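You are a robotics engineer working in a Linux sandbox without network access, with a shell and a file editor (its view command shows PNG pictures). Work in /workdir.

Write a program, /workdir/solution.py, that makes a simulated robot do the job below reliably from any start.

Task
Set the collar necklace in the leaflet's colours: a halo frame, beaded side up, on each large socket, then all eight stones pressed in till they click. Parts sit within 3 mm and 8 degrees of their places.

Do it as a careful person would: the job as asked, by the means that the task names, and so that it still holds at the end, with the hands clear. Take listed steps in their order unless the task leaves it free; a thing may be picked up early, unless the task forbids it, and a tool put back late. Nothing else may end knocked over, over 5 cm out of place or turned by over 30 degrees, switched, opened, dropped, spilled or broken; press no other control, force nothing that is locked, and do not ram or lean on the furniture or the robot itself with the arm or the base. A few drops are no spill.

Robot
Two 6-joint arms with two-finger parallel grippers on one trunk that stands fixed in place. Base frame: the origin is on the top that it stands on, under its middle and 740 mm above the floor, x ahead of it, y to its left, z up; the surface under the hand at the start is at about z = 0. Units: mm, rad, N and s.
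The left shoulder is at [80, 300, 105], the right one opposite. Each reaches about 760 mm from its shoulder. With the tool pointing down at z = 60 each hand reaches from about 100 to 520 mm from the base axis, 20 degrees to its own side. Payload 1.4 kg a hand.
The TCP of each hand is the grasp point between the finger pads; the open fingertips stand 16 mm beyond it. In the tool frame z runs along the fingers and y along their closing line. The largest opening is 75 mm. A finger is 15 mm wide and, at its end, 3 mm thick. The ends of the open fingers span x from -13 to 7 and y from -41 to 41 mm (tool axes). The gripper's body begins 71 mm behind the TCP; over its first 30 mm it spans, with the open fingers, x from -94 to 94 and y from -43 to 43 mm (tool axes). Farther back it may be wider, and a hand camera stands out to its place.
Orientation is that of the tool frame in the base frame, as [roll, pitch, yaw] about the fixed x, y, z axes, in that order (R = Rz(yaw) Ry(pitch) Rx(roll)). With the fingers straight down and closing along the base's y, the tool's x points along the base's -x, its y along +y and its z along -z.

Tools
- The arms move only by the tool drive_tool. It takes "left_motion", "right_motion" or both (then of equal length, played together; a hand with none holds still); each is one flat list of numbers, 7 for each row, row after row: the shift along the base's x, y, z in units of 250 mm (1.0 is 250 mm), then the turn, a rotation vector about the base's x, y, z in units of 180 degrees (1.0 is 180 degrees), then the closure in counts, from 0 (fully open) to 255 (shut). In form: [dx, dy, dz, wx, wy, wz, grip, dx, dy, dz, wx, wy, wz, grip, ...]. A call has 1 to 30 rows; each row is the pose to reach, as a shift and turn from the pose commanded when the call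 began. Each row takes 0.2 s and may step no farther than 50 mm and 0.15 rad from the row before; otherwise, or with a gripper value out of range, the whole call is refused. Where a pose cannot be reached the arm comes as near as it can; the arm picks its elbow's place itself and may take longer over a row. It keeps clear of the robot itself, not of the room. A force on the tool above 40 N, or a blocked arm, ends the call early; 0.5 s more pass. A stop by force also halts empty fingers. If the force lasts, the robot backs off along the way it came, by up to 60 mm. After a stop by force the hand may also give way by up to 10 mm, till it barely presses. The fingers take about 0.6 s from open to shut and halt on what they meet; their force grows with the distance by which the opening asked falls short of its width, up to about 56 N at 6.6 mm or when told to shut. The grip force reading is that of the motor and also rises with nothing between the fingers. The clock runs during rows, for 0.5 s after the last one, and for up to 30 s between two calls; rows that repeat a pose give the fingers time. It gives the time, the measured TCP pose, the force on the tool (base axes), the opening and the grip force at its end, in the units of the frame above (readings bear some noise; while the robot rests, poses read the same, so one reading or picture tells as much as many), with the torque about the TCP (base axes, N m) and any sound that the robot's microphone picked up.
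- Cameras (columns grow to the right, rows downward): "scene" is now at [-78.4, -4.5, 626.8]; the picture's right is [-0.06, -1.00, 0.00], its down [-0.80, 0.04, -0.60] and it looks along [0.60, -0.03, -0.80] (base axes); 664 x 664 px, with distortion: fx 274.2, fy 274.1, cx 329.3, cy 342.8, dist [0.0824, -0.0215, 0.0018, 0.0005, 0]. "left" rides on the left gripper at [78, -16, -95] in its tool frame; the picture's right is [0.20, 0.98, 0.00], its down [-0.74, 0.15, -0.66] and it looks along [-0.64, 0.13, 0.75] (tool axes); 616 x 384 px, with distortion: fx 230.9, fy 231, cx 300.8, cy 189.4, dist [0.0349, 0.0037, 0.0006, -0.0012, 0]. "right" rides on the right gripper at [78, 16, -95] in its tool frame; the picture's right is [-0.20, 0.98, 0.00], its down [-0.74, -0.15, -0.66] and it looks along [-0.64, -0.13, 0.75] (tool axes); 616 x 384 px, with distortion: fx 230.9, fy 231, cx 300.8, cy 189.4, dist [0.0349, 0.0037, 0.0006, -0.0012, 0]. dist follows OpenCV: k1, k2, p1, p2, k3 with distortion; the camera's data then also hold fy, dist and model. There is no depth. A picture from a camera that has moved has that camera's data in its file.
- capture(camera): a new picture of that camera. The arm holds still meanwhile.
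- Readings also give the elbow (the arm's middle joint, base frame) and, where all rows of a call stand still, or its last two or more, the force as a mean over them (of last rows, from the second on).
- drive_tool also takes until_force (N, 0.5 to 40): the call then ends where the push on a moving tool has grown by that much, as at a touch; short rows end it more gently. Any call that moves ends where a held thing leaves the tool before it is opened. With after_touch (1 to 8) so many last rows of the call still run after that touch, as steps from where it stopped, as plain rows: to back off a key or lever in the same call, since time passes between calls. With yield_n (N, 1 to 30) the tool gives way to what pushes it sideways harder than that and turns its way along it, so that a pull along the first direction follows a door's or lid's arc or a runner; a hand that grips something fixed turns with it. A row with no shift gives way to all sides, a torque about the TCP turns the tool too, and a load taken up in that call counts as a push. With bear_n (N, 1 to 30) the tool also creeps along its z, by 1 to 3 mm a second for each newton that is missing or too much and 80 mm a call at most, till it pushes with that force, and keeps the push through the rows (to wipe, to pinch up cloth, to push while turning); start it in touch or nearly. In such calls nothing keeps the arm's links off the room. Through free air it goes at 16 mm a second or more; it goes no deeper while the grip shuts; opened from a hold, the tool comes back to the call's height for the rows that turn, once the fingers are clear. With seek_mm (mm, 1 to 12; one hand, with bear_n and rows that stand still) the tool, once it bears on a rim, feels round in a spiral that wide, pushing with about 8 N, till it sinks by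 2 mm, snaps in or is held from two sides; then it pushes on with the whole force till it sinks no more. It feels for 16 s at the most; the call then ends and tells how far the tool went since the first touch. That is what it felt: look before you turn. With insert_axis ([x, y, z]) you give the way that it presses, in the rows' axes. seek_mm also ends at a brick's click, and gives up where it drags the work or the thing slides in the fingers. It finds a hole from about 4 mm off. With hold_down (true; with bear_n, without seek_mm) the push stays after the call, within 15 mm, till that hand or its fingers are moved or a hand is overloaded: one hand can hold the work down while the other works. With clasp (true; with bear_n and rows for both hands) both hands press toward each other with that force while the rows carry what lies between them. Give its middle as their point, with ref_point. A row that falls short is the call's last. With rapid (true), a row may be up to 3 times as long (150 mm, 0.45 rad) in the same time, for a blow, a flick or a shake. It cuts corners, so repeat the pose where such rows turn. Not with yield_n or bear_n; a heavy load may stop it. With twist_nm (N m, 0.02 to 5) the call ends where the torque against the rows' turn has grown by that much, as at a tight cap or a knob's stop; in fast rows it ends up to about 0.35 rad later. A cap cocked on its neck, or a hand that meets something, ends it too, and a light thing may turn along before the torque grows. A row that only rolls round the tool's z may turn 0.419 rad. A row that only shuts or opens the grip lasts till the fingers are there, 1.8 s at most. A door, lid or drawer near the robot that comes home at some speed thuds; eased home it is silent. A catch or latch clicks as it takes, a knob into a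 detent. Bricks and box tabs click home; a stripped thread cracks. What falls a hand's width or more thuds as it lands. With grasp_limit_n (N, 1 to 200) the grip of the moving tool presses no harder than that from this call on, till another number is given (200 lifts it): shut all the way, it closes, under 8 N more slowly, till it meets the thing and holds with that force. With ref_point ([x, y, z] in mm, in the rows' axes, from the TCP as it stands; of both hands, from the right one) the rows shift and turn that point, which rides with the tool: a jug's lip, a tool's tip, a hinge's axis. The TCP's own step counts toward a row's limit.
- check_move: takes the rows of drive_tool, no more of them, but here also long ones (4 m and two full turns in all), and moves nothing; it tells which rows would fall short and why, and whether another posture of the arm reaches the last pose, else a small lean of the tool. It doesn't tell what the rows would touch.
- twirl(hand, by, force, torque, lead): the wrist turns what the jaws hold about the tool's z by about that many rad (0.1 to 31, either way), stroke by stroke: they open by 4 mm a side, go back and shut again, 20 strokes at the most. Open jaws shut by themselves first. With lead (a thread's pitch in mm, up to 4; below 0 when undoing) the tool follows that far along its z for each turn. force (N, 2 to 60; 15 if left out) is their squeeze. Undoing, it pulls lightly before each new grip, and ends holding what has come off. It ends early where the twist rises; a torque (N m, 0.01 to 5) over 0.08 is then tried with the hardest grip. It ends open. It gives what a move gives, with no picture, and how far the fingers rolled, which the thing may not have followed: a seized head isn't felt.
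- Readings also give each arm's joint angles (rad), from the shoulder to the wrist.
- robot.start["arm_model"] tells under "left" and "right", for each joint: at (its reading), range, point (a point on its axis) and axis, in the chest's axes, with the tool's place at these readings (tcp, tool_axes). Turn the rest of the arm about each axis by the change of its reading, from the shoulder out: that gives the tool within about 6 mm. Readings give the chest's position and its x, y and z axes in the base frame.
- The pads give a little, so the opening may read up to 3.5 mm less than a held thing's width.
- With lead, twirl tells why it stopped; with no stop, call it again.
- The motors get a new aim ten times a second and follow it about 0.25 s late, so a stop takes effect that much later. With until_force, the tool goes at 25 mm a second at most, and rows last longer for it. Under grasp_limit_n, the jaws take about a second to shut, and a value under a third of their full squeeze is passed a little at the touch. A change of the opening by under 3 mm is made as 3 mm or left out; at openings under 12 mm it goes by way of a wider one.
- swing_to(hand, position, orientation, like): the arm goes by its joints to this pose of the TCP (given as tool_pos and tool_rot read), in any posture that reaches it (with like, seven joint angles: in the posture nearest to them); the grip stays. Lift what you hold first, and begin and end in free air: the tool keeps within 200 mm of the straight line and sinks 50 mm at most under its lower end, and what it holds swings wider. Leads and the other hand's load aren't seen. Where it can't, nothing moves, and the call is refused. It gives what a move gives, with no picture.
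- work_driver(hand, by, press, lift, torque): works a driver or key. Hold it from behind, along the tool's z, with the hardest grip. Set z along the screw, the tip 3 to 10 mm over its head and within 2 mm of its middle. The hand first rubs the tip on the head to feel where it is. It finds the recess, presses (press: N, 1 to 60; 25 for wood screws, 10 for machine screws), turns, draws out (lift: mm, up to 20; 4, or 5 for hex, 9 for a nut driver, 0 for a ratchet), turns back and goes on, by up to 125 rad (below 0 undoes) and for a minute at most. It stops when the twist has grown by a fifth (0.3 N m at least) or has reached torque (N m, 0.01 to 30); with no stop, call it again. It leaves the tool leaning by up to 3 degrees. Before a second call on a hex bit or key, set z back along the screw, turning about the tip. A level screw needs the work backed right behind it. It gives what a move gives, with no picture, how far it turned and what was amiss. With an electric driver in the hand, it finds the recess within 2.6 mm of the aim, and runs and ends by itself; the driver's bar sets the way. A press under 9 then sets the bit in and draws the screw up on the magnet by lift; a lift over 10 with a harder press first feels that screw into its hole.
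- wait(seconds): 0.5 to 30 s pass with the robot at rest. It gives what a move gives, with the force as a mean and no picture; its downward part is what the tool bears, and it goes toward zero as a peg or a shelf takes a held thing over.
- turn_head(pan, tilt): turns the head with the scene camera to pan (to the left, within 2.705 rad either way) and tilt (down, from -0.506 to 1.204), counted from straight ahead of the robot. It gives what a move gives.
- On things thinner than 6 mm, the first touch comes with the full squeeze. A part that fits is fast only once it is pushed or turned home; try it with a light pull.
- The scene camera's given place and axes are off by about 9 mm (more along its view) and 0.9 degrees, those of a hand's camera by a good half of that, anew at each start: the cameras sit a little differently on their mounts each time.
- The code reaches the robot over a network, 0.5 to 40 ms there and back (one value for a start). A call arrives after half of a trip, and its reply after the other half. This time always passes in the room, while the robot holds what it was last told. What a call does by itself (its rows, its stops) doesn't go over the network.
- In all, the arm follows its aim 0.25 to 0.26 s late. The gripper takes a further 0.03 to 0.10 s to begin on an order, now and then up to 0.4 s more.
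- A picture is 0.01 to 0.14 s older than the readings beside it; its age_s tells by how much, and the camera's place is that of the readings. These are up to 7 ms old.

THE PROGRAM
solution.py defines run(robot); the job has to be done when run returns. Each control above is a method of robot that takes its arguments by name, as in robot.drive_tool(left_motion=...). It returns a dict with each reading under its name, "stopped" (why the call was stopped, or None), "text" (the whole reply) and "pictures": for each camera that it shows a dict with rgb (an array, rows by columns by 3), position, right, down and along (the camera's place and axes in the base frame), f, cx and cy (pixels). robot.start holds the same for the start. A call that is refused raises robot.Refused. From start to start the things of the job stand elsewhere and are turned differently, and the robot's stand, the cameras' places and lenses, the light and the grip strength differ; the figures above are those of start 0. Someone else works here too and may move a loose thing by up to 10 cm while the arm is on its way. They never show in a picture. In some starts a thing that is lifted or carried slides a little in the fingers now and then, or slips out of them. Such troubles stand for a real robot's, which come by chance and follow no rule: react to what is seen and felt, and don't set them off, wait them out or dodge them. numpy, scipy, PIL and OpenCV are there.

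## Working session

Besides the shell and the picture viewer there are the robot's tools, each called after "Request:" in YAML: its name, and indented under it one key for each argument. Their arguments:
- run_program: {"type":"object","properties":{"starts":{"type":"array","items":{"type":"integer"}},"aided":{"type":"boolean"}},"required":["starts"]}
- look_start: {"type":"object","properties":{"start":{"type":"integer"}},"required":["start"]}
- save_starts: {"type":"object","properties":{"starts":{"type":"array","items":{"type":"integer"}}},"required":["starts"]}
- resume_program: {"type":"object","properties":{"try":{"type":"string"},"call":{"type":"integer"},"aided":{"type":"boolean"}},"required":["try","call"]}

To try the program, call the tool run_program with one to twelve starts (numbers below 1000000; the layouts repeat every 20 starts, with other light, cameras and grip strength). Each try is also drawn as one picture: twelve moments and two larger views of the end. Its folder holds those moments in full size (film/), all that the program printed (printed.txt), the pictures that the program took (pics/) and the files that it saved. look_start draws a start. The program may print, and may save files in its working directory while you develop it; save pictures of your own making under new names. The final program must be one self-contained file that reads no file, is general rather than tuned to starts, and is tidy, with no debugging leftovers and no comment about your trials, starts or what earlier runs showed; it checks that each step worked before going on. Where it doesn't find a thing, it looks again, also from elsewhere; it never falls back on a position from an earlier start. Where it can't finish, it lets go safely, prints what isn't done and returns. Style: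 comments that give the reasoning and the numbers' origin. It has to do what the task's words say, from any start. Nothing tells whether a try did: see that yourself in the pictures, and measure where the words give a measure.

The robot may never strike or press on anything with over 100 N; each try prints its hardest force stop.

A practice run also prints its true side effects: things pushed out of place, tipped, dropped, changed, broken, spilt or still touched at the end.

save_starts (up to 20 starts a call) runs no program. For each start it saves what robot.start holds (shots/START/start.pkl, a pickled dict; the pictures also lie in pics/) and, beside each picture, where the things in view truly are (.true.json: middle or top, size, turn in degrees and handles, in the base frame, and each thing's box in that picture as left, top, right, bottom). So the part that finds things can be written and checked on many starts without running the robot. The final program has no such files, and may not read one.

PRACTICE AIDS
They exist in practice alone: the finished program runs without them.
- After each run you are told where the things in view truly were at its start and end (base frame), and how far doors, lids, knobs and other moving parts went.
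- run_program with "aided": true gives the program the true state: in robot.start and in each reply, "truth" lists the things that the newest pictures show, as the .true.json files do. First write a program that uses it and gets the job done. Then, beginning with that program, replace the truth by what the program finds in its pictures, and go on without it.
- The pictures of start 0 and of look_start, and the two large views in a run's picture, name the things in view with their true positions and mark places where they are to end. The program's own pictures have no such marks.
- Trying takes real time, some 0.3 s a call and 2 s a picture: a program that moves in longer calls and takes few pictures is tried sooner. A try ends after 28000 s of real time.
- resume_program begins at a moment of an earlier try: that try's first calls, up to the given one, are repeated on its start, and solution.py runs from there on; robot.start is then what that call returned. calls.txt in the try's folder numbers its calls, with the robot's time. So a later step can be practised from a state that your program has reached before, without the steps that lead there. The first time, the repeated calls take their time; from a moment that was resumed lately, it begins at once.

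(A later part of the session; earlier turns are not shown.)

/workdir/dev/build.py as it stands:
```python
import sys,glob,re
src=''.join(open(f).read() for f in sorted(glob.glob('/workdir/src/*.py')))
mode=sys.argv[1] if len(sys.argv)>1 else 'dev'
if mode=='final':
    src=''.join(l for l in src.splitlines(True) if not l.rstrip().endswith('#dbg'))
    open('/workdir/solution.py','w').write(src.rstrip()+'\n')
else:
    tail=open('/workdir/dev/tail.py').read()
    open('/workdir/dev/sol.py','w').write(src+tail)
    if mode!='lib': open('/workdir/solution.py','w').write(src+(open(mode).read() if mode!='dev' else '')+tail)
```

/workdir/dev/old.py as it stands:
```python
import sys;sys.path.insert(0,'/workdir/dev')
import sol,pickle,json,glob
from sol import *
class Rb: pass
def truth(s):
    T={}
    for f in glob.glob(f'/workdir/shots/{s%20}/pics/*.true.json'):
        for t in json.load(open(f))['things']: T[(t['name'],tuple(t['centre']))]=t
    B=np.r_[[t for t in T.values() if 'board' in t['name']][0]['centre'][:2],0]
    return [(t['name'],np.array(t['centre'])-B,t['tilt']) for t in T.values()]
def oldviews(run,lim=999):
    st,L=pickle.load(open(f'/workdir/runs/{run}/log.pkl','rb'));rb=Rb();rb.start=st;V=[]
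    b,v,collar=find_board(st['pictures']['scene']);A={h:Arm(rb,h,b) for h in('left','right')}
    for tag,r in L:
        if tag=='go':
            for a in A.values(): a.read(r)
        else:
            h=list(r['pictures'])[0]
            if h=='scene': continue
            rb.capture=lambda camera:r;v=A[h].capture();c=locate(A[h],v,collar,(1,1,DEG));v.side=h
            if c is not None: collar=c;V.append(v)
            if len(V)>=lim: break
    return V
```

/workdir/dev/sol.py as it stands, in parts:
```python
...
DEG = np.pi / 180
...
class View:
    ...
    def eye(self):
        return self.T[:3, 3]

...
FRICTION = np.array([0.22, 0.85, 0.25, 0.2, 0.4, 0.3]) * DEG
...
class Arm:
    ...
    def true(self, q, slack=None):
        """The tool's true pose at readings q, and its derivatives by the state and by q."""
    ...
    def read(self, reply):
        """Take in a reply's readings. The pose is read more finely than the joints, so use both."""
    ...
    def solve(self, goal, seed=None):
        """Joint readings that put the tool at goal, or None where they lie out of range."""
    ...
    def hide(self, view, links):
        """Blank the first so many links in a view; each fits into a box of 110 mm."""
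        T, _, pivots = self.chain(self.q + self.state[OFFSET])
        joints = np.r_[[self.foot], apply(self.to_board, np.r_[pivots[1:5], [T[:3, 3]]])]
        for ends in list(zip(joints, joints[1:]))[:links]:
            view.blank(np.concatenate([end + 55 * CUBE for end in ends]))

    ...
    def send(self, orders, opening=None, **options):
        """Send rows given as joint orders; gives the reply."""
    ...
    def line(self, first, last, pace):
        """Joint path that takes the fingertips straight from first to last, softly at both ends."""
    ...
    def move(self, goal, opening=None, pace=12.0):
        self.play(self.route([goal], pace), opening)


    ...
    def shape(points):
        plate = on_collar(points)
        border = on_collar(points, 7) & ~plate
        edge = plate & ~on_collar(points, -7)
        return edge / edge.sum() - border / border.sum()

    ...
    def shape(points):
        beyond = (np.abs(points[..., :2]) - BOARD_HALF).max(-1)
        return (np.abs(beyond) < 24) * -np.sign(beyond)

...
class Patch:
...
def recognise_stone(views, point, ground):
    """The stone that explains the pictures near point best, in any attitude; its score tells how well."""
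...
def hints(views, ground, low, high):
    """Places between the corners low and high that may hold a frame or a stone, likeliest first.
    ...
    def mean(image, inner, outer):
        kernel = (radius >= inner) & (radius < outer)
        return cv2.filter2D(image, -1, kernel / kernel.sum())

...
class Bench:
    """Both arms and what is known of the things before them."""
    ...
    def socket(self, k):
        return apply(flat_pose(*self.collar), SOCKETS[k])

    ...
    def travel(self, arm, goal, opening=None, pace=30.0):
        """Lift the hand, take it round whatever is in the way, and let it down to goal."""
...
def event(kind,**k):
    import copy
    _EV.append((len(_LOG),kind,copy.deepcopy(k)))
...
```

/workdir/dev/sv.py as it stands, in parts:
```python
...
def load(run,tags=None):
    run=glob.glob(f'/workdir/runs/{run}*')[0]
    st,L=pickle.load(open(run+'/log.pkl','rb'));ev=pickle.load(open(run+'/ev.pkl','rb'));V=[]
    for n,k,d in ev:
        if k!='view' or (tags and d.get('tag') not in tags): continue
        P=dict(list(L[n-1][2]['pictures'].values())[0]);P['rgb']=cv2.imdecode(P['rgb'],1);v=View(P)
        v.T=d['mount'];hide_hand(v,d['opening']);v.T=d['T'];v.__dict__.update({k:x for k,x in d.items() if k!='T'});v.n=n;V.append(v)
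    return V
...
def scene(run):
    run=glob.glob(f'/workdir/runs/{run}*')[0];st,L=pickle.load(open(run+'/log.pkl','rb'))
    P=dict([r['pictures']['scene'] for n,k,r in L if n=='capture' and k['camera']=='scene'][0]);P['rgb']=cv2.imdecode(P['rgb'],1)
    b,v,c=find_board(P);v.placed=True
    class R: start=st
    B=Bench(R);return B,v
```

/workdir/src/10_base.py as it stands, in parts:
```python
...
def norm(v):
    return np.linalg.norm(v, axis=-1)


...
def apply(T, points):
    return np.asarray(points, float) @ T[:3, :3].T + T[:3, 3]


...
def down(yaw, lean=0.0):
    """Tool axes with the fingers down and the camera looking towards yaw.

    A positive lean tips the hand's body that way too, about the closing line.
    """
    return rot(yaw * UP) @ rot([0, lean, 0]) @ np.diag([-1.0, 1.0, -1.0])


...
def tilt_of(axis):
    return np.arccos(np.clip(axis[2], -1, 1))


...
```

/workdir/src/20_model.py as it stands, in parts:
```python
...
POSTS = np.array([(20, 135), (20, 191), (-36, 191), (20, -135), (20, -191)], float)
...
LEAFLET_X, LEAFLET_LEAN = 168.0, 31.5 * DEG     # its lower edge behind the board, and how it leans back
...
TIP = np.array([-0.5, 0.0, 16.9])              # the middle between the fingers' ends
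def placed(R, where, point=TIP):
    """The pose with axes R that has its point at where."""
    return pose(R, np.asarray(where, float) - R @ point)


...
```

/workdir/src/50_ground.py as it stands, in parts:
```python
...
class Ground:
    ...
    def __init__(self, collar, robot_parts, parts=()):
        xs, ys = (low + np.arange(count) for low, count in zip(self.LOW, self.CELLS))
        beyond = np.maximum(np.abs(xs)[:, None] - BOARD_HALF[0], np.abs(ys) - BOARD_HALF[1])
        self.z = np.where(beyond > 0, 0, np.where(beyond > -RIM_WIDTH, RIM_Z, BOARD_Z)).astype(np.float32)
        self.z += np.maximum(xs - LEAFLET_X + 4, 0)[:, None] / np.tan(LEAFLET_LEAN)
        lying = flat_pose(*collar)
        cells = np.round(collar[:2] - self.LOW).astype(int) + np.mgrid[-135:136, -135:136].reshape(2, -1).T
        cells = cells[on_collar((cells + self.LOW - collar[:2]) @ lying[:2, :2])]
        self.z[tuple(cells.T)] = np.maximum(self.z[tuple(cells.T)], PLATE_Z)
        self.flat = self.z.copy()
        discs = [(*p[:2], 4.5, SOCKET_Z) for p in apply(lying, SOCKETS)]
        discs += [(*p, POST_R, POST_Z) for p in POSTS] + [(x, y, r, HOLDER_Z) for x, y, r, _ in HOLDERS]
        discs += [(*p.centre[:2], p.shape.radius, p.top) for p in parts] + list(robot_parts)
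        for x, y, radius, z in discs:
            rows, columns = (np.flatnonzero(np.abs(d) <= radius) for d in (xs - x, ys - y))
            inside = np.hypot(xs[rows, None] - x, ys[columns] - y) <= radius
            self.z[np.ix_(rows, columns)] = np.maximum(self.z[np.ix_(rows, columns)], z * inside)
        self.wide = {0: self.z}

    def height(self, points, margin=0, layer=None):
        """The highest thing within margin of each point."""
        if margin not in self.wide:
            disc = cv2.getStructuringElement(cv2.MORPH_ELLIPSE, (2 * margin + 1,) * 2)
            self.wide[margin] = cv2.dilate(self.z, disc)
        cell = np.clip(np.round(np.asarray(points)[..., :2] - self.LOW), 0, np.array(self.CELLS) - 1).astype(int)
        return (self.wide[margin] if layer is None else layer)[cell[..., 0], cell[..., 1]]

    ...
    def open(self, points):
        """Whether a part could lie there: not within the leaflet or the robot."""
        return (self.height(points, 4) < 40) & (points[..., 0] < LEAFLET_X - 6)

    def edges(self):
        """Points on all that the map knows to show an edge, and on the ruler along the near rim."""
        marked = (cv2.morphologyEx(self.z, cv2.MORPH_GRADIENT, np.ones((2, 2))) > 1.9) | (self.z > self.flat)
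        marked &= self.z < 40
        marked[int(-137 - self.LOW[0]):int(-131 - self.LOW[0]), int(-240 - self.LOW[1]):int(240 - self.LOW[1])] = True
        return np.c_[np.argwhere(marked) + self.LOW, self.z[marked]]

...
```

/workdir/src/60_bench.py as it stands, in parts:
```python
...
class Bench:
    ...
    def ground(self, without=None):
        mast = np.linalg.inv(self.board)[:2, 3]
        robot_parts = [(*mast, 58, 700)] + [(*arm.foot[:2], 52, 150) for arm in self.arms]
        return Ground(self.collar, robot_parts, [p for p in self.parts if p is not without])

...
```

View /tmp/a.png

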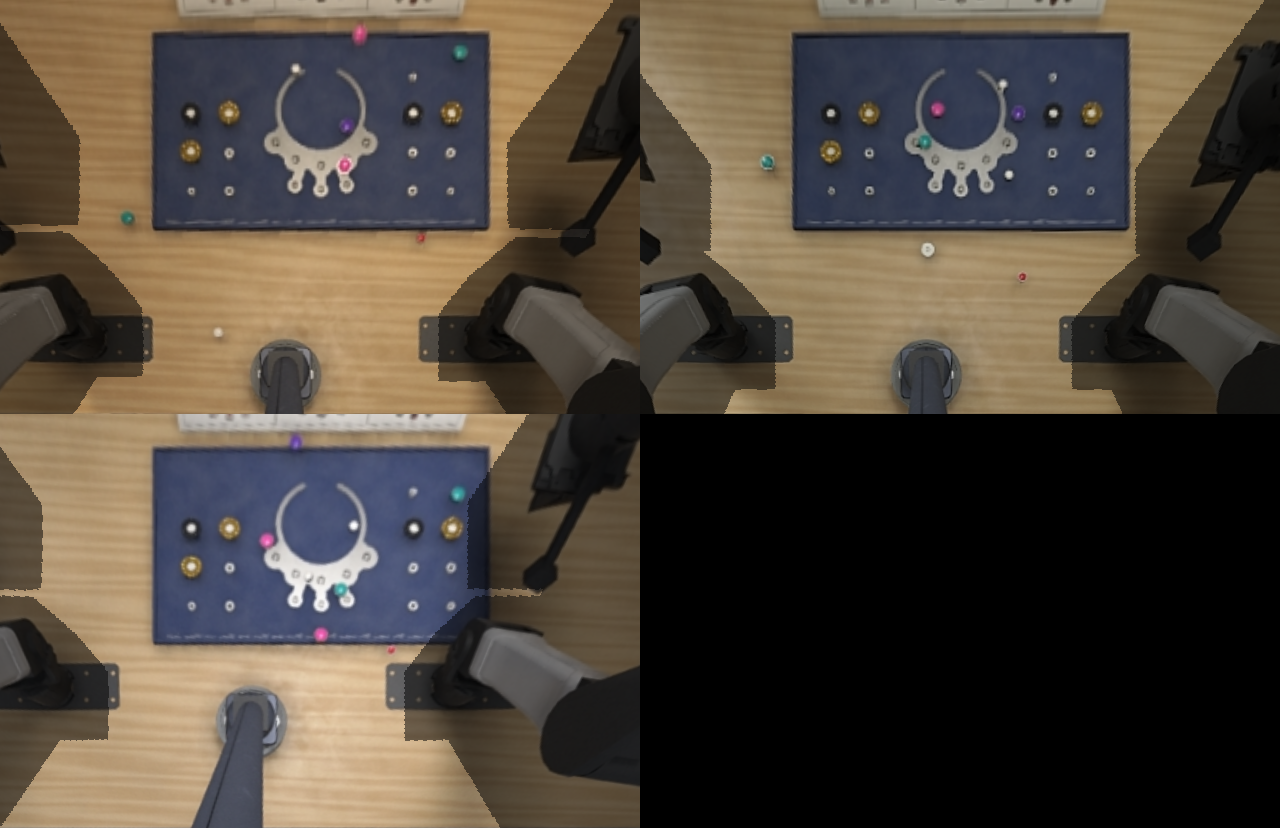

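```bash
cd /workdir; python3 - <<'E'
p='src/50_ground.py';s=open(p).read()
s=s.replace('''        discs += [(*p.centre[:2], p.shape.radius, p.top) for p in parts] + list(robot_parts)
''','''        discs += [(*p.centre[:2], p.shape.radius, p.top) for p in parts] + robot_parts
        self.robot_parts = robot_parts
''')
s=s.replace('''        return (self.height(points, 4) < 40) & (points[..., 0] < LEAFLET_X - 6)
''','''        return np.all([points[..., 0] < LEAFLET_X - 8]
                      + [norm(points[..., :2] - (x, y)) > radius + 8 for x, y, radius, _ in self.robot_parts], 0)
''')
s=s.replace('''        """Points on all that the map knows to show an edge, and on the ruler along the near rim."""''','''        """Points on all that the map knows to show an edge, the ruler at the near rim and the leaflet's foot."""''')
s=s.replace('''        marked[int(-137 - self.LOW[0]):int(-131 - self.LOW[0]), int(-240 - self.LOW[1]):int(240 - self.LOW[1])] = True
''','''        x, y = (-self.LOW).astype(int)
        marked[x - 137:x - 131, y - 240:y + 240] = marked[x + int(LEAFLET_X) - 5:x + int(LEAFLET_X) + 5] = True
''')
open(p,'w').write(s)
p='src/60_bench.py';s=open(p).read()
s=s.replace('''        mast = np.linalg.inv(self.board)[:2, 3]
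        robot_parts = [(*mast, 58, 700)] + [(*arm.foot[:2], 52, 150) for arm in self.arms]
''','''        # The head's mast stands at the base's origin; each arm's foot on a plate 200 mm long.
        base = np.linalg.inv(self.board)
        robot_parts = [(*base[:2, 3], 55, 700)]
        for arm in self.arms:
            robot_parts += [(*arm.foot[:2], 52, 150)] + [(*arm.foot[:2] + y * base[:2, 1], 48, 5) for y in (-68, 68)]
''')
open(p,'w').write(s)
E
python3 dev/build.py lib; cat >> dev/sv.py <<'E'
def survey(r,s):
    V=load(f'{r}_start{s}',['survey']);B,sv=scene(f'{r}_start{s}')
    run=glob.glob(f'/workdir/runs/{r}_start{s}*')[0];st,L=pickle.load(open(run+'/log.pkl','rb'));first=True
    for i,(n,k,rep) in enumerate(L):
        if n=='drive_tool':
            for a in B.arms: a.read(rep)
        elif first:
            first=False
            for a in B.arms: a.hide(sv,5)
        for v in V:
            if v.n==i+1:
                for a in B.arms: a.hide(v,2 if a.side==v.side else 5)
    B.collar=V[-1].collar
    if s==135: V=[v for v in V if v.n<49]
    T=truth(s)+[('white mini',np.array(p),0) for k,p in ((17,(24,-47,14)),(18,(84,48,14))) if k==s%20]
    return B,V,sv,[t for t in T if 'board' not in t[0] and 'coll' not in t[0] and 'leaf' not in t[0]]
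SURV=[('011',s) for s in (130,135,136,137,139)]+[('009',s) for s in (110,115,116,117,118,119)]
E
cat > /tmp/g.py <<'E'
import sys,time;sys.path.insert(0,'/workdir/dev')
from sv import *
for r,s in SURV[int(sys.argv[1])::2]:
    B,V,sv,T=survey(r,s);G=B.ground();t0=time.time()
    F,H=hints(V+[sv],G,(-330,-340),(165,340))
    tag=lambda p:min([(norm(c[:2]-p[:2]),n[:2]+str(t)) for n,c,t in T]+[(9,'--')])[1]
    H=[(v,p) for v,p in H if min(norm(POSTS-p[:2]))>19];o=[]
    for v,p in H[:14]:
        st=recognise_stone(V+[sv],p,G)
        o.append(f'{tag(p)} {v:.2f}'+(str(p[:2].astype(int)) if tag(p)=='--' else '')+(f'>{str(st)[:2]}{st.shape.name[0]}{tilt_of(st.axis)/DEG:.0f} {st.score:.2f}n{len(st.views)}' if st else '>None'))
    print(s,'%.0fs'%(time.time()-t0),len(F),len(H),' | '.join(o))
E
python3 /tmp/g.py 0 > /tmp/o0 & python3 /tmp/g.py 1 > /tmp/o1; wait; cat /tmp/o0 /tmp/o1
```

```text
130 10s 44 191 pi0 1.23>pil0 0.79n4 | re0 1.16>rem0 0.96n4 | te0 1.06>tel0 0.78n4 | pi0 0.97>pil0 0.68n4 | pu0 0.79>pul0 0.44n4 | te0 0.66>tel0 0.52n4 | wh54 0.53>whm56 0.43n4 | -- 0.35[-302   39]>whm87 0.29n3 | -- 0.35[-149  -75]>whm85 0.30n4 | -- 0.35[-150  -91]>ovm115 0.28n4 | -- 0.34[ 130 -255]>whm76 0.19n2 | -- 0.34[ 119 -255]>ovl112 0.20n2 | -- 0.33[  94 -255]>ovl113 0.19n2 | -- 0.32[-150 -127]>ovm127 0.18n3
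136 10s 29 170 pi0 1.33>pil0 0.95n4 | pi0 1.26>pil0 0.74n4 | te0 1.23>tel0 0.60n4 | pu0 1.21>pul0 0.66n4 | te0 1.12>tel0 0.59n2 | re171 0.54>ovm156 0.53n4 | wh0 0.49>whm0 0.51n4 | wh171 0.47>ovm173 0.54n3 | -- 0.41[-152 -220]>whm79 0.26n2 | -- 0.41[-150 -244]>whm79 0.31n1 | -- 0.33[-147  -40]>ovl121 0.23n4 | -- 0.33[-149   60]>ovm120 0.38n4 | -- 0.33[-147  -25]>ovl121 0.22n4 | -- 0.32[-150  124]>whm68 0.21n4
139 9s 37 207 te0 1.21>tel0 0.71n2 | pu0 1.16>pul0 0.76n4 | re0 1.15>rem0 0.48n3 | pi24 1.14>pil24 0.57n4 | pi44 1.10>pil45 0.85n2 | te0 0.96>tel0 0.61n3 | -- 0.68[146 -61]>pil161 0.02n3 | wh0 0.67>ovm127 0.61n2 | wh0 0.42>whm0 0.41n4 | -- 0.39[-147 -237]>ovm120 0.24n2 | -- 0.32[-314   84]>ovm151 0.45n2 | -- 0.30[ -27 -256]>whm91 0.23n4 | -- 0.30[-149  -30]>whm59 0.12n4 | -- 0.28[-129 -252]>whm91 0.22n2
115 10s 41 134 pi0 1.31>pil0 1.05n4 | pu0 1.20>pul0 0.80n4 | te0 1.20>tel0 0.67n2 | te3 1.17>tel0 0.63n4 | re0 1.07>rem0 0.58n4 | wh0 0.63>whm0 0.51n4 | wh0 0.51>whm0 0.42n4 | -- 0.37[ -59 -255]>whm87 0.28n2 | -- 0.36[ -69 -256]>whm90 0.28n2 | -- 0.35[-128 -253]>whm87 0.15n2 | pi160 0.35>ovl159 0.58n3 | -- 0.33[ -93 -253]>whm84 0.15n2 | -- 0.33[-149  154]>ovm107 0.32n4 | -- 0.33[-150  138]>ovm108 0.33n4
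117 9s 48 180 te0 1.38>tel0 0.90n4 | pi0 1.28>pil0 0.84n4 | te0 1.14>tel0 0.65n4 | re35 1.14>rem33 0.68n2 | pi9 0.98>pil11 0.95n4 | pu0 0.87>pul0 0.57n4 | wh29 0.56>whm29 0.39n4 | wh0 0.54>whm0 0.60n4 | -- 0.52[151  24]>pul105 0.17n4 | -- 0.51[-309  153]>whm81 0.73n1 | -- 0.36[-236  150]>whm80 0.57n1 | -- 0.35[-150 -130]>ovm110 0.57n1 | -- 0.34[-326   61]>ovl96 0.41n1 | -- 0.32[ 125 -256]>whm53 0.18n3
119 10s 48 160 pi24 1.21>pil25 0.78n4 | te0 1.18>tel0 0.78n4 | re0 1.15>rem0 0.70n4 | pu0 1.14>pul0 0.75n4 | te0 1.11>tel0 0.57n2 | pi44 1.06>pil48 1.05n4 | wh0 0.62>ovm153 0.52n2 | -- 0.51[-296  135]>whm46 0.48n1 | wh0 0.42>whm0 0.39n4 | -- 0.40[ -65 -256]>whm84 0.31n2 | -- 0.36[ 125 -256]>whm87 0.22n4 | -- 0.35[-111 -255]>whm68 0.12n2 | -- 0.34[ 103 -256]>whm80 0.21n4 | -- 0.34[-150  166]>ovm109 0.31n4
135 10s 38 128 pi0 1.39>pil0 0.71n4 | te0 1.31>tel0 0.63n3 | pu0 1.25>pul0 0.66n4 | te3 1.15>tel5 0.41n4 | re0 1.11>rem11 0.43n2 | wh0 0.66>whm0 0.54n4 | -- 0.43[-152 -103]>ovm122 0.40n3 | -- 0.42[-150  -72]>whm77 0.33n4 | pi160 0.41>ovl161 0.54n4 | -- 0.40[-150 -198]>ovm122 0.32n2 | -- 0.38[-149 -244]>ovm116 0.29n2 | wh0 0.38>whm0 0.32n4 | -- 0.37[-150 -220]>ovl121 0.32n2 | -- 0.35[-152  163]>whm81 0.30n4
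137 9s 51 166 te0 1.40>tel0 0.53n2 | pi0 1.30>pil0 0.57n4 | re35 1.29>rem31 1.12n1 | te0 1.06>tel0 0.30n4 | pi9 1.05>pil10 0.99n4 | pu0 0.87>pul0 0.67n4 | -- 0.63[-314  -45]>ovl154 0.32n3 | wh0 0.55>whm0 0.38n4 | wh29 0.52>ovm147 0.20n4 | -- 0.49[-291  301]>ovm170 0.29n2 | -- 0.46[-297   -6]>ovm153 0.26n3 | -- 0.42[-282  276]>ovl153 0.32n2 | -- 0.36[-231  148]>ovm126 0.24n3 | -- 0.36[-225  141]>ovm122 0.23n3
110 10s 38 165 pi0 1.33>pil0 0.79n4 | te0 1.27>tel0 0.72n4 | re0 1.21>rem0 0.94n4 | pu0 1.12>pul0 0.64n4 | pi0 1.08>pil0 0.91n4 | te0 0.89>tel0 0.48n4 | -- 0.47[ -56 -255]>whm77 0.61n1 | wh54 0.46>ovm158 0.22n4 | -- 0.44[-131 -255]>ovm115 0.51n1 | -- 0.42[-102 -255]>ovl116 0.48n1 | -- 0.35[ 127 -256]>whm68 0.31n3 | -- 0.33[  94 -256]>ovl115 0.31n4 | -- 0.31[  53 -253]>whm88 0.17n4 | -- 0.31[  68 -255]>whm84 0.17n4
116 11s 29 135 pi0 1.27>pil0 0.87n4 | pi0 1.27>pil0 0.91n4 | pu0 1.24>pul0 0.83n4 | te0 1.18>tel0 0.83n4 | te0 1.14>tel0 0.76n4 | re171 0.63>ovm175 0.61n4 | wh171 0.58>ovm176 0.55n4 | wh0 0.41>whm0 0.39n4 | -- 0.39[ -69 -256]>ovl115 0.32n2 | -- 0.33[ 127 -256]>whm86 0.19n4 | -- 0.32[-110 -255]>ovm129 0.20n2 | -- 0.32[-128 -255]>whm85 0.13n3 | -- 0.31[  97 -256]>whm92 0.26n4 | -- 0.29[  68 -255]>ovm128 0.17n4
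118 11s 43 130 pi0 1.33>pil0 0.82n4 | re0 1.19>rem18 0.67n2 | pi51 1.18>pil42 0.78n3 | pu23 1.16>pul22 0.57n4 | te23 1.15>tel21 0.67n4 | te31 0.99>tel29 0.67n4 | wh0 0.61>whm0 0.53n4 | wh0 0.57>whm0 0.36n3 | -- 0.37[-150  174]>ovm110 0.29n3 | -- 0.36[-149  157]>ovm112 0.31n4 | -- 0.36[-150  130]>ovm111 0.34n4 | -- 0.35[ -65 -256]>whm71 0.29n3 | -- 0.35[-150 -129]>ovm111 0.40n4 | -- 0.33[ 124 -256]>ovl117 0.27n4
```

```bash
cd /workdir; cat > /tmp/f.py <<'E'
import pickle,glob,numpy as np
np.set_printoptions(precision=2,suppress=True,linewidth=200)
D=[]
for f in sorted(glob.glob('runs/00[5-9]*/ev.pkl')+glob.glob('runs/01*/ev.pkl')):
    last={}
    for n,k,d in pickle.load(open(f,'rb')):
        if k!='follow': continue
        want=np.degrees(d['goal']-d['first']);got=np.degrees(d['q']-d['first']);pw=last.get(d['side'],np.zeros(6))
        if d['free']: D.append((want,got,pw,d['n'],f[5:8]))
        last[d['side']]=np.where(np.abs(got)>.05,np.sign(got),pw)
W,G,P=(np.array([d[i] for d in D]) for i in range(3));print(len(W))
for j in range(6):
    o=[]
    for lo,hi in((.03,.12),(.12,.25),(.25,.5),(.5,1),(1,3),(3,10),(10,200)):
        for same in (1,-1):
            m=(np.abs(W[:,j])>lo)&(np.abs(W[:,j])<=hi)&(np.sign(W[:,j])*P[:,j]==same)
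            e=((G-W)[:,j]*np.sign(W[:,j]))[m]
            o.append(f'{m.sum():3d} {e.mean():+.2f}~{e.std():.2f}' if m.sum()>1 else ' '*14)
    print(j,'same',' |'.join(o[::2]));print(j,'rev ',' |'.join(o[1::2]))
m=np.abs(W)<.03
print('idle',[np.abs(G[m[:,j],j]).mean().round(3) for j in range(6)])
for j in (3,4):
    m=(np.abs(W[:,[0,1,2]]).max(1)<.01)&(np.abs(W[:,j])>.03)
    print(j,' '.join(f'{w:+.2f}>{g:+.2f}' for w,g in zip(W[m,j],G[m,j]))[:900])
E
python3 /tmp/f.py; python3 - <<'E'
import json,glob
print({(t['name'],t['tilt']) for f in glob.glob('/workdir/shots/*/pics/*.true.json') for t in json.load(open(f))['things'] if 'frame' in t['name']})
E
```

```text
567
0 same  15 +0.03~0.08 |  3 -0.09~0.04 |  6 +0.00~0.19 |  7 +0.03~0.13 |  9 +0.02~0.25 | 75 -0.08~0.21 |119 -0.23~1.17
0 rev    6 +0.10~0.08 |               |  9 -0.03~0.08 |  9 +0.10~0.47 | 11 -0.10~0.16 | 46 -0.15~0.20 |179 -0.11~1.05
1 same   4 +0.04~0.18 |  4 +0.53~0.16 |  8 +0.23~0.32 | 11 +0.05~0.34 | 19 +0.22~0.30 | 49 +0.14~0.41 |102 +0.24~0.41
1 rev    4 -0.00~0.04 |  5 +0.10~0.08 | 10 +0.09~0.32 |  9 -0.01~0.35 | 25 +0.05~0.43 | 74 +0.14~0.44 |180 +0.33~0.45
2 same   4 +0.09~0.12 |  8 -0.05~0.21 |  4 -0.13~0.15 |  5 +0.22~0.48 | 16 +0.14~0.38 | 52 +0.13~0.61 |110 -0.04~0.75
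2 rev    7 -0.04~0.19 |  4 -0.02~0.23 |  9 -0.05~0.26 |  4 -0.54~0.58 | 20 -0.18~0.41 | 68 -0.41~0.43 |192 -0.52~0.54
3 same  19 +0.08~0.19 |  9 +0.03~0.10 | 12 +0.24~0.31 | 21 -0.11~0.49 | 47 +0.05~0.45 | 73 -0.00~0.47 | 24 -0.36~0.51
3 rev   13 -0.02~0.22 | 18 +0.07~0.23 | 16 -0.14~0.16 | 27 -0.12~0.37 | 67 -0.18~0.44 |100 -0.33~0.42 | 85 -0.38~0.52
4 same  41 +0.08~0.32 | 38 +0.18~0.40 | 36 +0.06~0.32 | 25 +0.02~0.40 | 14 +0.00~0.43 | 33 -0.13~0.45 | 13 +0.03~0.41
4 rev   42 +0.17~0.29 | 50 +0.10~0.27 | 77 +0.07~0.33 | 39 -0.05~0.44 | 26 -0.01~0.37 | 35 -0.09~0.29 | 26 -0.18~0.44
5 same   4 +0.12~0.12 |  2 +0.11~0.23 |  4 +0.08~0.07 |  3 +0.18~0.13 |  2 +0.38~0.12 | 13 +0.06~0.27 |202 -0.33~2.45
5 rev   11 +0.10~0.14 | 10 +0.15~0.13 |  8 -0.03~0.12 |               |  4 +0.17~0.20 |  9 -0.42~0.67 |219 -0.13~0.45
idle [np.float64(0.069), np.float64(0.029), np.float64(0.043), np.float64(0.155), np.float64(0.142), np.float64(0.036)]
3 -0.11>-0.22 +0.06>+0.30 -0.14>-0.32 +0.09>+0.31 -0.08>-0.38 +0.21>+0.72 -0.37>-0.28 -0.17>-0.21 -0.53>+0.06 -0.52>-0.81 +0.20>+0.12 +0.10>+0.20 -0.17>-0.22 -0.06>-0.12 +0.04>+0.09 +0.04>+0.08 +0.04>+0.01 +0.04>-0.01 +0.05>+0.05 +0.05>-0.05 -0.25>-0.27 -0.07>-0.27 +0.15>+0.03 +0.13>+0.29 -0.18>-0.01 -0.17>-0.06 -0.13>-0.11 -0.04>+0.00 -0.04>+0.00 -0.04>-0.00 -0.03>+0.00 -0.17>-0.30
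4 -0.07>-0.22 +0.55>+0.67 -0.06>-0.34 +0.17>+0.29 +0.08>+0.01 +0.09>+0.30 -0.12>-0.15 -0.11>-0.27 +0.12>+0.42 -0.14>-0.43 +0.11>+0.43 -0.16>-0.44 -0.08>-0.20 +0.04>+0.23 -0.06>-0.13 -0.10>+0.00 -0.10>+0.00 -0.10>+0.00 -0.11>+0.00 -0.11>-0.31
{('black halo frame', 0), ('gold halo frame', 0)}
```

```bash
cd /workdir; cat > dev/exp5.py <<'E'

def run(robot):
    b=Bench(robot)
    a=min(b.arms,key=lambda a:norm(a.foot-b.socket(2)))
    b.travel(a,placed(down(.3),b.socket(2)+[0,0,30]),20)
    for j in (4,3,0,2,1):
        o=[];q0=a.q.copy();base=a.order.copy();d=max(FRICTION[j]/5,.06*DEG)
        for k in list(range(1,12))+list(range(10,-12,-1))+list(range(-10,9)):
            a.send([base+np.eye(6)[j]*k*d]*2);o.append((k*d/DEG,*((a.q-q0)/DEG)))
        event('creep',j=j,o=o,lead=(base-q0)/DEG)
E
python3 dev/build.py dev/exp5.py
```

```text
(no output)
```

Request:
run_program:
  starts: [7,13]

```text
start 7: the program ran to its end; ended at 242 s after 261 calls; force stops 0; side effects: none; picture: runs/012_start7/film.png
truly, at the start (base frame, mm): gold halo frame middle [337.0, 133.0, 17.0], turned -90.0 degrees; black halo frame middle [337.0, 189.0, 17.0], turned -90.0 degrees; gold halo frame middle [337.0, -193.0, 17.0], turned -90.0 degrees; black halo frame middle [337.0, -137.0, 17.0], turned -90.0 degrees; gold halo frame middle [281.0, 189.0, 17.0], turned -90.0 degrees; teal snap stone middle [444.0, 22.0, 15.0], turned 51.0 degrees; pink snap stone middle [431.0, 117.0, 15.0], turned 57.0 degrees; purple snap stone middle [348.0, -65.0, 17.0], turned 49.0 degrees; pink snap stone middle [249.0, -68.0, 15.0], turned 131.0 degrees; teal snap stone middle [187.0, -17.0, 15.0], turned 64.0 degrees; white mini snap middle [189.0, 195.0,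 14.0], turned 14.0 degrees; red mini snap middle [175.0, -68.0, 18.0], turned -178.0 degrees; white mini snap middle [415.0, -205.0, 14.0], turned -136.0 degrees; necklace project board middle [317.0, -2.0, 9.0], turned -90.0 degrees; collar necklace middle [313.0, -2.0, 11.0], turned -90.0 degrees; necklace leaflet middle [587.0, -2.0, 133.0], turned -90.0 degrees
truly, at the end (base frame, mm): gold halo frame middle [337.0, 133.0, 17.0], turned -90.0 degrees; black halo frame middle [337.0, 189.0, 17.0], turned -90.0 degrees; gold halo frame middle [337.0, -193.0, 17.0], turned -90.0 degrees; black halo frame middle [337.0, -137.0, 17.0], turned -90.0 degrees; gold halo frame middle [281.0, 189.0, 17.0], turned -90.0 degrees; teal snap stone middle [444.0, 22.0, 15.0], turned 51.0 degrees; pink snap stone middle [431.0, 117.0, 15.0], turned 57.0 degrees; purple snap stone middle [348.0, -65.0, 17.0], turned 49.0 degrees; pink snap stone middle [249.0, -68.0, 15.0], turned 131.0 degrees; teal snap stone middle [187.0, -17.0, 15.0], turned 64.0 degrees; white mini snap middle [189.0, 195.0, 14.0], turned 14.0 degrees; red mini snap middle [175.0, -68.0, 18.0], turned -178.0 degrees; white mini snap middle [415.0, -205.0, 14.0], turned -136.0 degrees; collar necklace middle [313.0, -2.0, 11.0], turned -90.0 degrees; necklace project board middle [317.0, -2.0, 9.0], turned -90.0 degrees; necklace leaflet middle [587.0, -2.0, 133.0], turned -90.0 degrees
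calls 261 real s 59 cpu 2

start 13: the program ran to its end; ended at 245 s after 261 calls; force stops 0; side effects: none; picture: runs/012_start13/film.png
truly, at the start (base frame, mm): gold halo frame middle [337.0, 133.0, 17.0], turned -90.0 degrees; black halo frame middle [337.0, 189.0, 17.0], turned -90.0 degrees; gold halo frame middle [337.0, -193.0, 17.0], turned -90.0 degrees; black halo frame middle [337.0, -137.0, 17.0], turned -90.0 degrees; gold halo frame middle [281.0, 189.0, 17.0], turned -90.0 degrees; teal snap stone middle [403.0, -112.0, 15.0], turned -101.0 degrees; pink snap stone middle [278.0, -78.0, 15.0], turned -35.0 degrees; purple snap stone middle [442.0, 104.0, 15.0], turned 101.0 degrees; pink snap stone middle [119.0, 116.0, 7.0], turned 65.0 degrees; teal snap stone middle [137.0, 182.0, 7.0], turned -43.0 degrees; white mini snap middle [224.0, -26.0, 14.0], turned -23.0 degrees; red mini snap middle [197.0, 130.0, 14.0], turned 156.0 degrees; necklace project board middle [317.0, -2.0, 9.0], turned -90.0 degrees; collar necklace middle [313.0, -2.0, 11.0], turned -90.0 degrees; necklace leaflet middle [587.0, -2.0, 133.0], turned -90.0 degrees
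truly, at the end (base frame, mm): gold halo frame middle [337.0, 133.0, 17.0], turned -90.0 degrees; black halo frame middle [337.0, 189.0, 17.0], turned -90.0 degrees; gold halo frame middle [337.0, -193.0, 17.0], turned -90.0 degrees; black halo frame middle [337.0, -137.0, 17.0], turned -90.0 degrees; gold halo frame middle [281.0, 189.0, 17.0], turned -90.0 degrees; teal snap stone middle [403.0, -112.0, 15.0], turned -101.0 degrees; pink snap stone middle [278.0, -78.0, 15.0], turned -35.0 degrees; purple snap stone middle [442.0, 104.0, 15.0], turned 101.0 degrees; pink snap stone middle [119.0, 116.0, 7.0], turned 65.0 degrees; teal snap stone middle [137.0, 182.0, 7.0], turned -43.0 degrees; white mini snap middle [224.0, -26.0, 14.0], turned -23.0 degrees; red mini snap middle [197.0, 130.0, 14.0], turned 156.0 degrees; white mini snap middle [366.0, -9.0, 14.0], turned 156.0 degrees; collar necklace middle [313.0, -2.0, 11.0], turned -90.0 degrees; necklace project board middle [317.0, -2.0, 9.0], turned -90.0 degrees; necklace leaflet middle [587.0, -2.0, 133.0], turned -90.0 degrees
calls 261 real s 60 cpu 2
```

```bash
cd /workdir; cat > /tmp/f.py <<'E'
import pickle,glob,numpy as np,cv2
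ims=[]
for f in sorted(glob.glob('runs/012*/ev.pkl')):
    for n,k,d in pickle.load(open(f,'rb')):
        if k!='creep': continue
        o=np.array(d['o']);j=d['j'];S=130/np.abs(o[:,0]).max();im=np.full((300,300,3),255,np.uint8)
        for g in np.arange(-2,2.01,.2): cv2.line(im,(int(150+g*S),0),(int(150+g*S),300),(225,)*3);cv2.line(im,(0,int(150+g*S)),(300,int(150+g*S)),(225,)*3)
        for i in range(6):
            if i!=j: cv2.polylines(im,[np.int32(np.c_[150+o[:,0]*S,150-o[:,1+i]*S])],0,(0,180,0))
        P=np.int32(np.c_[150+o[:,0]*S,150-o[:,1+j]*S]);cv2.polylines(im,[P],0,(0,0,255))
        for p in P: cv2.circle(im,tuple(p.tolist()),2,(255,0,0),-1)
        cv2.putText(im,f'j{j} lead {d["lead"][j]:.2f}',(3,14),0,.5,0);ims.append(im)
cv2.imwrite('/tmp/a.png',np.vstack([np.hstack(ims[:5]),np.hstack(ims[5:])]))
E
python3 /tmp/f.py
```

```text
(no output)
```

View /tmp/a.png

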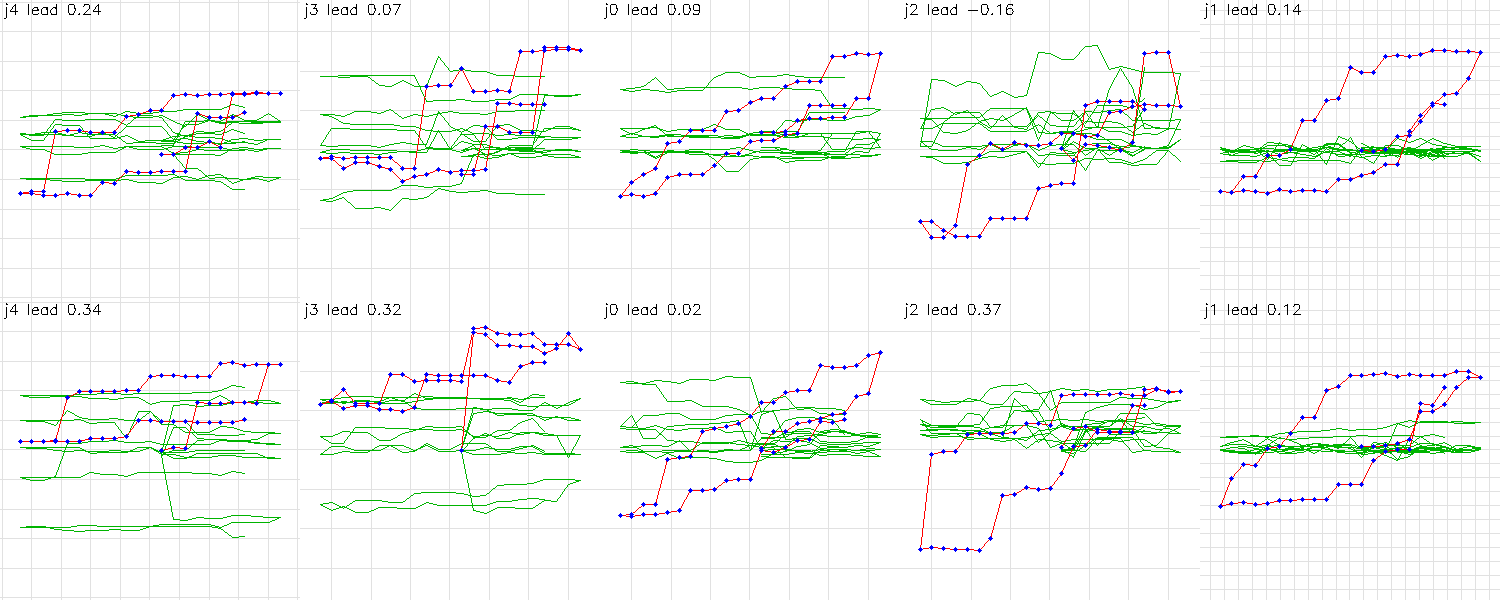

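```bash
cd /workdir; cat > dev/exp5.py <<'E'

def run(robot):
    b=Bench(robot);rng=np.random.default_rng(1)
    a=min(b.arms,key=lambda a:norm(a.foot-b.socket(2)))
    for trial in range(12):
      P=b.socket(2)+[0,0,30]+rng.uniform(-1,1,3)*[70,100,0];R=down(rng.uniform(-1,1))
      for name,js,gain,F in (('013',[0,1,3],.8,.5),('134',[1,3,4],.8,.5),('012',[0,1,2],.8,.5),('013b',[0,1,3],.55,.8),('all',None,1,0)):
        a.move(placed(R,P+[0,0,12]),20);a.move(placed(R,P));o=[]
        for i in range(16):
            T,_,J=a.true(a.q);p=apply(T,TIP);e=P-p;o.append(e)
            if norm(e[:2])<.45 and abs(e[2])<.6: break
            if js is None: a.move(placed(T[:3,:3],P));continue
            Jp=J[:3]+np.cross(J[3:].T,p-T[:3,3]).T;dq=np.zeros(6);dq[js]=np.linalg.solve(Jp[:,js],e)
            dq*=gain*(np.abs(dq)*norm(Jp.T)>np.array([.25,.4,.25,.25,.25,.25]));way=np.sign(dq)
            a.send([a.order+dq+way*np.maximum(F*FRICTION-(a.order-a.q)*way,0)]*2)
        event('servo',name=name,o=o)
E
python3 dev/build.py dev/exp5.py
```

```text
(no output)
```

Request:
run_program:
  starts: [7,5]

```text
start 7: the program ran to its end; ended at 0 s after 0 calls; force stops 0; side effects: none; picture: runs/013_start7/film.png
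truly, at the start (base frame, mm): gold halo frame middle [337.0, 133.0, 17.0], turned -90.0 degrees; black halo frame middle [337.0, 189.0, 17.0], turned -90.0 degrees; gold halo frame middle [337.0, -193.0, 17.0], turned -90.0 degrees; black halo frame middle [337.0, -137.0, 17.0], turned -90.0 degrees; gold halo frame middle [281.0, 189.0, 17.0], turned -90.0 degrees; teal snap stone middle [444.0, 22.0, 15.0], turned 51.0 degrees; pink snap stone middle [431.0, 117.0, 15.0], turned 57.0 degrees; purple snap stone middle [348.0, -65.0, 17.0], turned 49.0 degrees; pink snap stone middle [249.0, -68.0, 15.0], turned 131.0 degrees; teal snap stone middle [187.0, -17.0, 15.0], turned 64.0 degrees; white mini snap middle [189.0, 195.0, 14.0], turned 14.0 degrees; red mini snap middle [175.0, -68.0, 18.0], turned -178.0 degrees; white mini snap middle [415.0, -205.0, 14.0], turned -136.0 degrees; necklace project board middle [317.0, -2.0, 9.0], turned -90.0 degrees; collar necklace middle [313.0, -2.0, 11.0], turned -90.0 degrees; necklace leaflet middle [587.0, -2.0, 133.0], turned -90.0 degrees
truly, at the end (base frame, mm): gold halo frame middle [337.0, 133.0, 17.0], turned -90.0 degrees; black halo frame middle [337.0, 189.0, 17.0], turned -90.0 degrees; gold halo frame middle [337.0, -193.0, 17.0], turned -90.0 degrees; black halo frame middle [337.0, -137.0, 17.0], turned -90.0 degrees; gold halo frame middle [281.0, 189.0, 17.0], turned -90.0 degrees; teal snap stone middle [444.0, 22.0, 15.0], turned 51.0 degrees; pink snap stone middle [431.0, 117.0, 15.0], turned 57.0 degrees; purple snap stone middle [348.0, -65.0, 17.0], turned 49.0 degrees; pink snap stone middle [249.0, -68.0, 15.0], turned 131.0 degrees; teal snap stone middle [187.0, -17.0, 15.0],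 turned 64.0 degrees; white mini snap middle [189.0, 195.0, 14.0], turned 14.0 degrees; red mini snap middle [175.0, -68.0, 18.0], turned -178.0 degrees; white mini snap middle [415.0, -205.0, 14.0], turned -136.0 degrees; necklace project board middle [317.0, -2.0, 9.0], turned -90.0 degrees; collar necklace middle [313.0, -2.0, 11.0], turned -90.0 degrees; necklace leaflet middle [587.0, -2.0, 133.0], turned -90.0 degrees
Traceback (most recent call last):
  File "solution.py", line 1315, in run
    try: _run(_Spy(robot))
         ~~~~^^^^^^^^^^^^^
  File "solution.py", line 1284, in run
    a.move(placed(R,P+[0,0,12]),20);a.move(placed(R,P));o=[]
    ~~~~~~^^^^^^^^^^^^^^^^^^^^^^^^^
  File "solution.py", line 558, in move
    self.play(self.route([goal], pace), opening)
    ~~~~~~~~~^^^^^^^^^^^^^^^^^^^^^^^^^^^^^^^^^^^
  File "solution.py", line 551, in play
    raise Trouble(f"the {self.side} hand can't reach where it should go")
<run_path>.Trouble: the right hand can't reach where it should go

calls 0 real s 0 cpu 1

start 5: the program ran to its end; ended at 599 s after 585 calls; force stops 0; side effects: none; picture: runs/013_start5/film.png
truly, at the start (base frame, mm): gold halo frame middle [387.0, 83.0, 17.0], turned -90.0 degrees; black halo frame middle [387.0, 139.0, 17.0], turned -90.0 degrees; gold halo frame middle [387.0, -243.0, 17.0], turned -90.0 degrees; black halo frame middle [387.0, -187.0, 17.0], turned -90.0 degrees; gold halo frame middle [331.0, 139.0, 17.0], turned -90.0 degrees; teal snap stone middle [454.0, 4.0, 15.0], turned 50.0 degrees; pink snap stone middle [475.0, -115.0, 15.0], turned 14.0 degrees; purple snap stone middle [474.0, -220.0, 15.0], turned -58.0 degrees; pink snap stone middle [279.0, -291.0, 15.0], turned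 162.0 degrees; teal snap stone middle [300.0, -176.0, 15.0], turned 82.0 degrees; white mini snap middle [304.0, 227.0, 6.0], turned 170.0 degrees; red mini snap middle [126.0, -154.0, 6.0], turned 172.0 degrees; white mini snap middle [467.0, -260.0, 14.0], turned -12.0 degrees; necklace project board middle [367.0, -52.0, 9.0], turned -90.0 degrees; collar necklace middle [363.0, -52.0, 11.0], turned -90.0 degrees; necklace leaflet middle [637.0, -52.0, 133.0], turned -90.0 degrees
truly, at the end (base frame, mm): gold halo frame middle [387.0, 83.0, 17.0], turned -90.0 degrees; black halo frame middle [387.0, 139.0, 17.0], turned -90.0 degrees; gold halo frame middle [387.0, -243.0, 17.0], turned -90.0 degrees; black halo frame middle [387.0, -187.0, 17.0], turned -90.0 degrees; gold halo frame middle [331.0, 139.0, 17.0], turned -90.0 degrees; teal snap stone middle [454.0, 4.0, 15.0], turned 50.0 degrees; pink snap stone middle [475.0, -115.0, 15.0], turned 14.0 degrees; purple snap stone middle [474.0, -220.0, 15.0], turned -58.0 degrees; pink snap stone middle [279.0, -291.0, 15.0], turned 162.0 degrees; teal snap stone middle [300.0, -176.0, 15.0], turned 82.0 degrees; white mini snap middle [304.0, 227.0, 6.0], turned 170.0 degrees; red mini snap middle [126.0, -154.0, 6.0], turned 172.0 degrees; white mini snap middle [467.0, -260.0, 14.0], turned -12.0 degrees; necklace project board middle [367.0, -52.0, 9.0], turned -90.0 degrees; collar necklace middle [363.0, -52.0, 11.0], turned -90.0 degrees; necklace leaflet middle [637.0, -52.0, 133.0], turned -90.0 degrees
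calls 585 real s 149 cpu 4
```

```bash
cd /workdir; cat > /tmp/f.py <<'E'
import pickle,glob,numpy as np,sys
np.set_printoptions(precision=2,suppress=True,linewidth=200)
for f in sorted(glob.glob(f'runs/{sys.argv[1]}*/ev.pkl')):
    D={}
    for n,k,d in pickle.load(open(f,'rb')):
        if k=='servo': D.setdefault(d['name'],[]).append(np.array(d['o']))
    for k,O in D.items():
        A=np.concatenate([o[2:] for o in O]);print(k,[len(o)-1 for o in O],'first',np.sqrt(np.mean([o[0]**2 for o in O],0)),'later rms',np.sqrt((A**2).mean(0)),'max',np.abs(A).max(0))
E
python3 /tmp/f.py 013
```

```text
013 [1, 15, 3, 1, 9, 5, 2, 6, 7, 8, 6, 6] first [0.57 1.03 1.76] later rms [0.69 0.76 0.52] max [2.22 1.91 1.05]
134 [10, 5, 10, 6, 6, 8, 1, 6, 8, 3, 1, 2] first [0.99 1.16 1.81] later rms [0.64 0.61 1.13] max [1.69 1.94 3.68]
012 [5, 10, 15, 7, 14, 3, 15, 6, 7, 10, 1, 8] first [0.95 0.85 1.88] later rms [0.83 0.69 1.12] max [2.69 2.4  3.61]
013b [7, 7, 15, 7, 5, 15, 8, 15, 10, 7, 15, 9] first [0.86 1.08 2.3 ] later rms [0.77 0.6  1.1 ] max [2.22 1.79 3.71]
all [4, 8, 3, 15, 2, 10, 15, 4, 7, 15, 1, 15] first [0.63 1.05 1.43] later rms [0.75 0.67 1.35] max [2.   2.   3.22]
```

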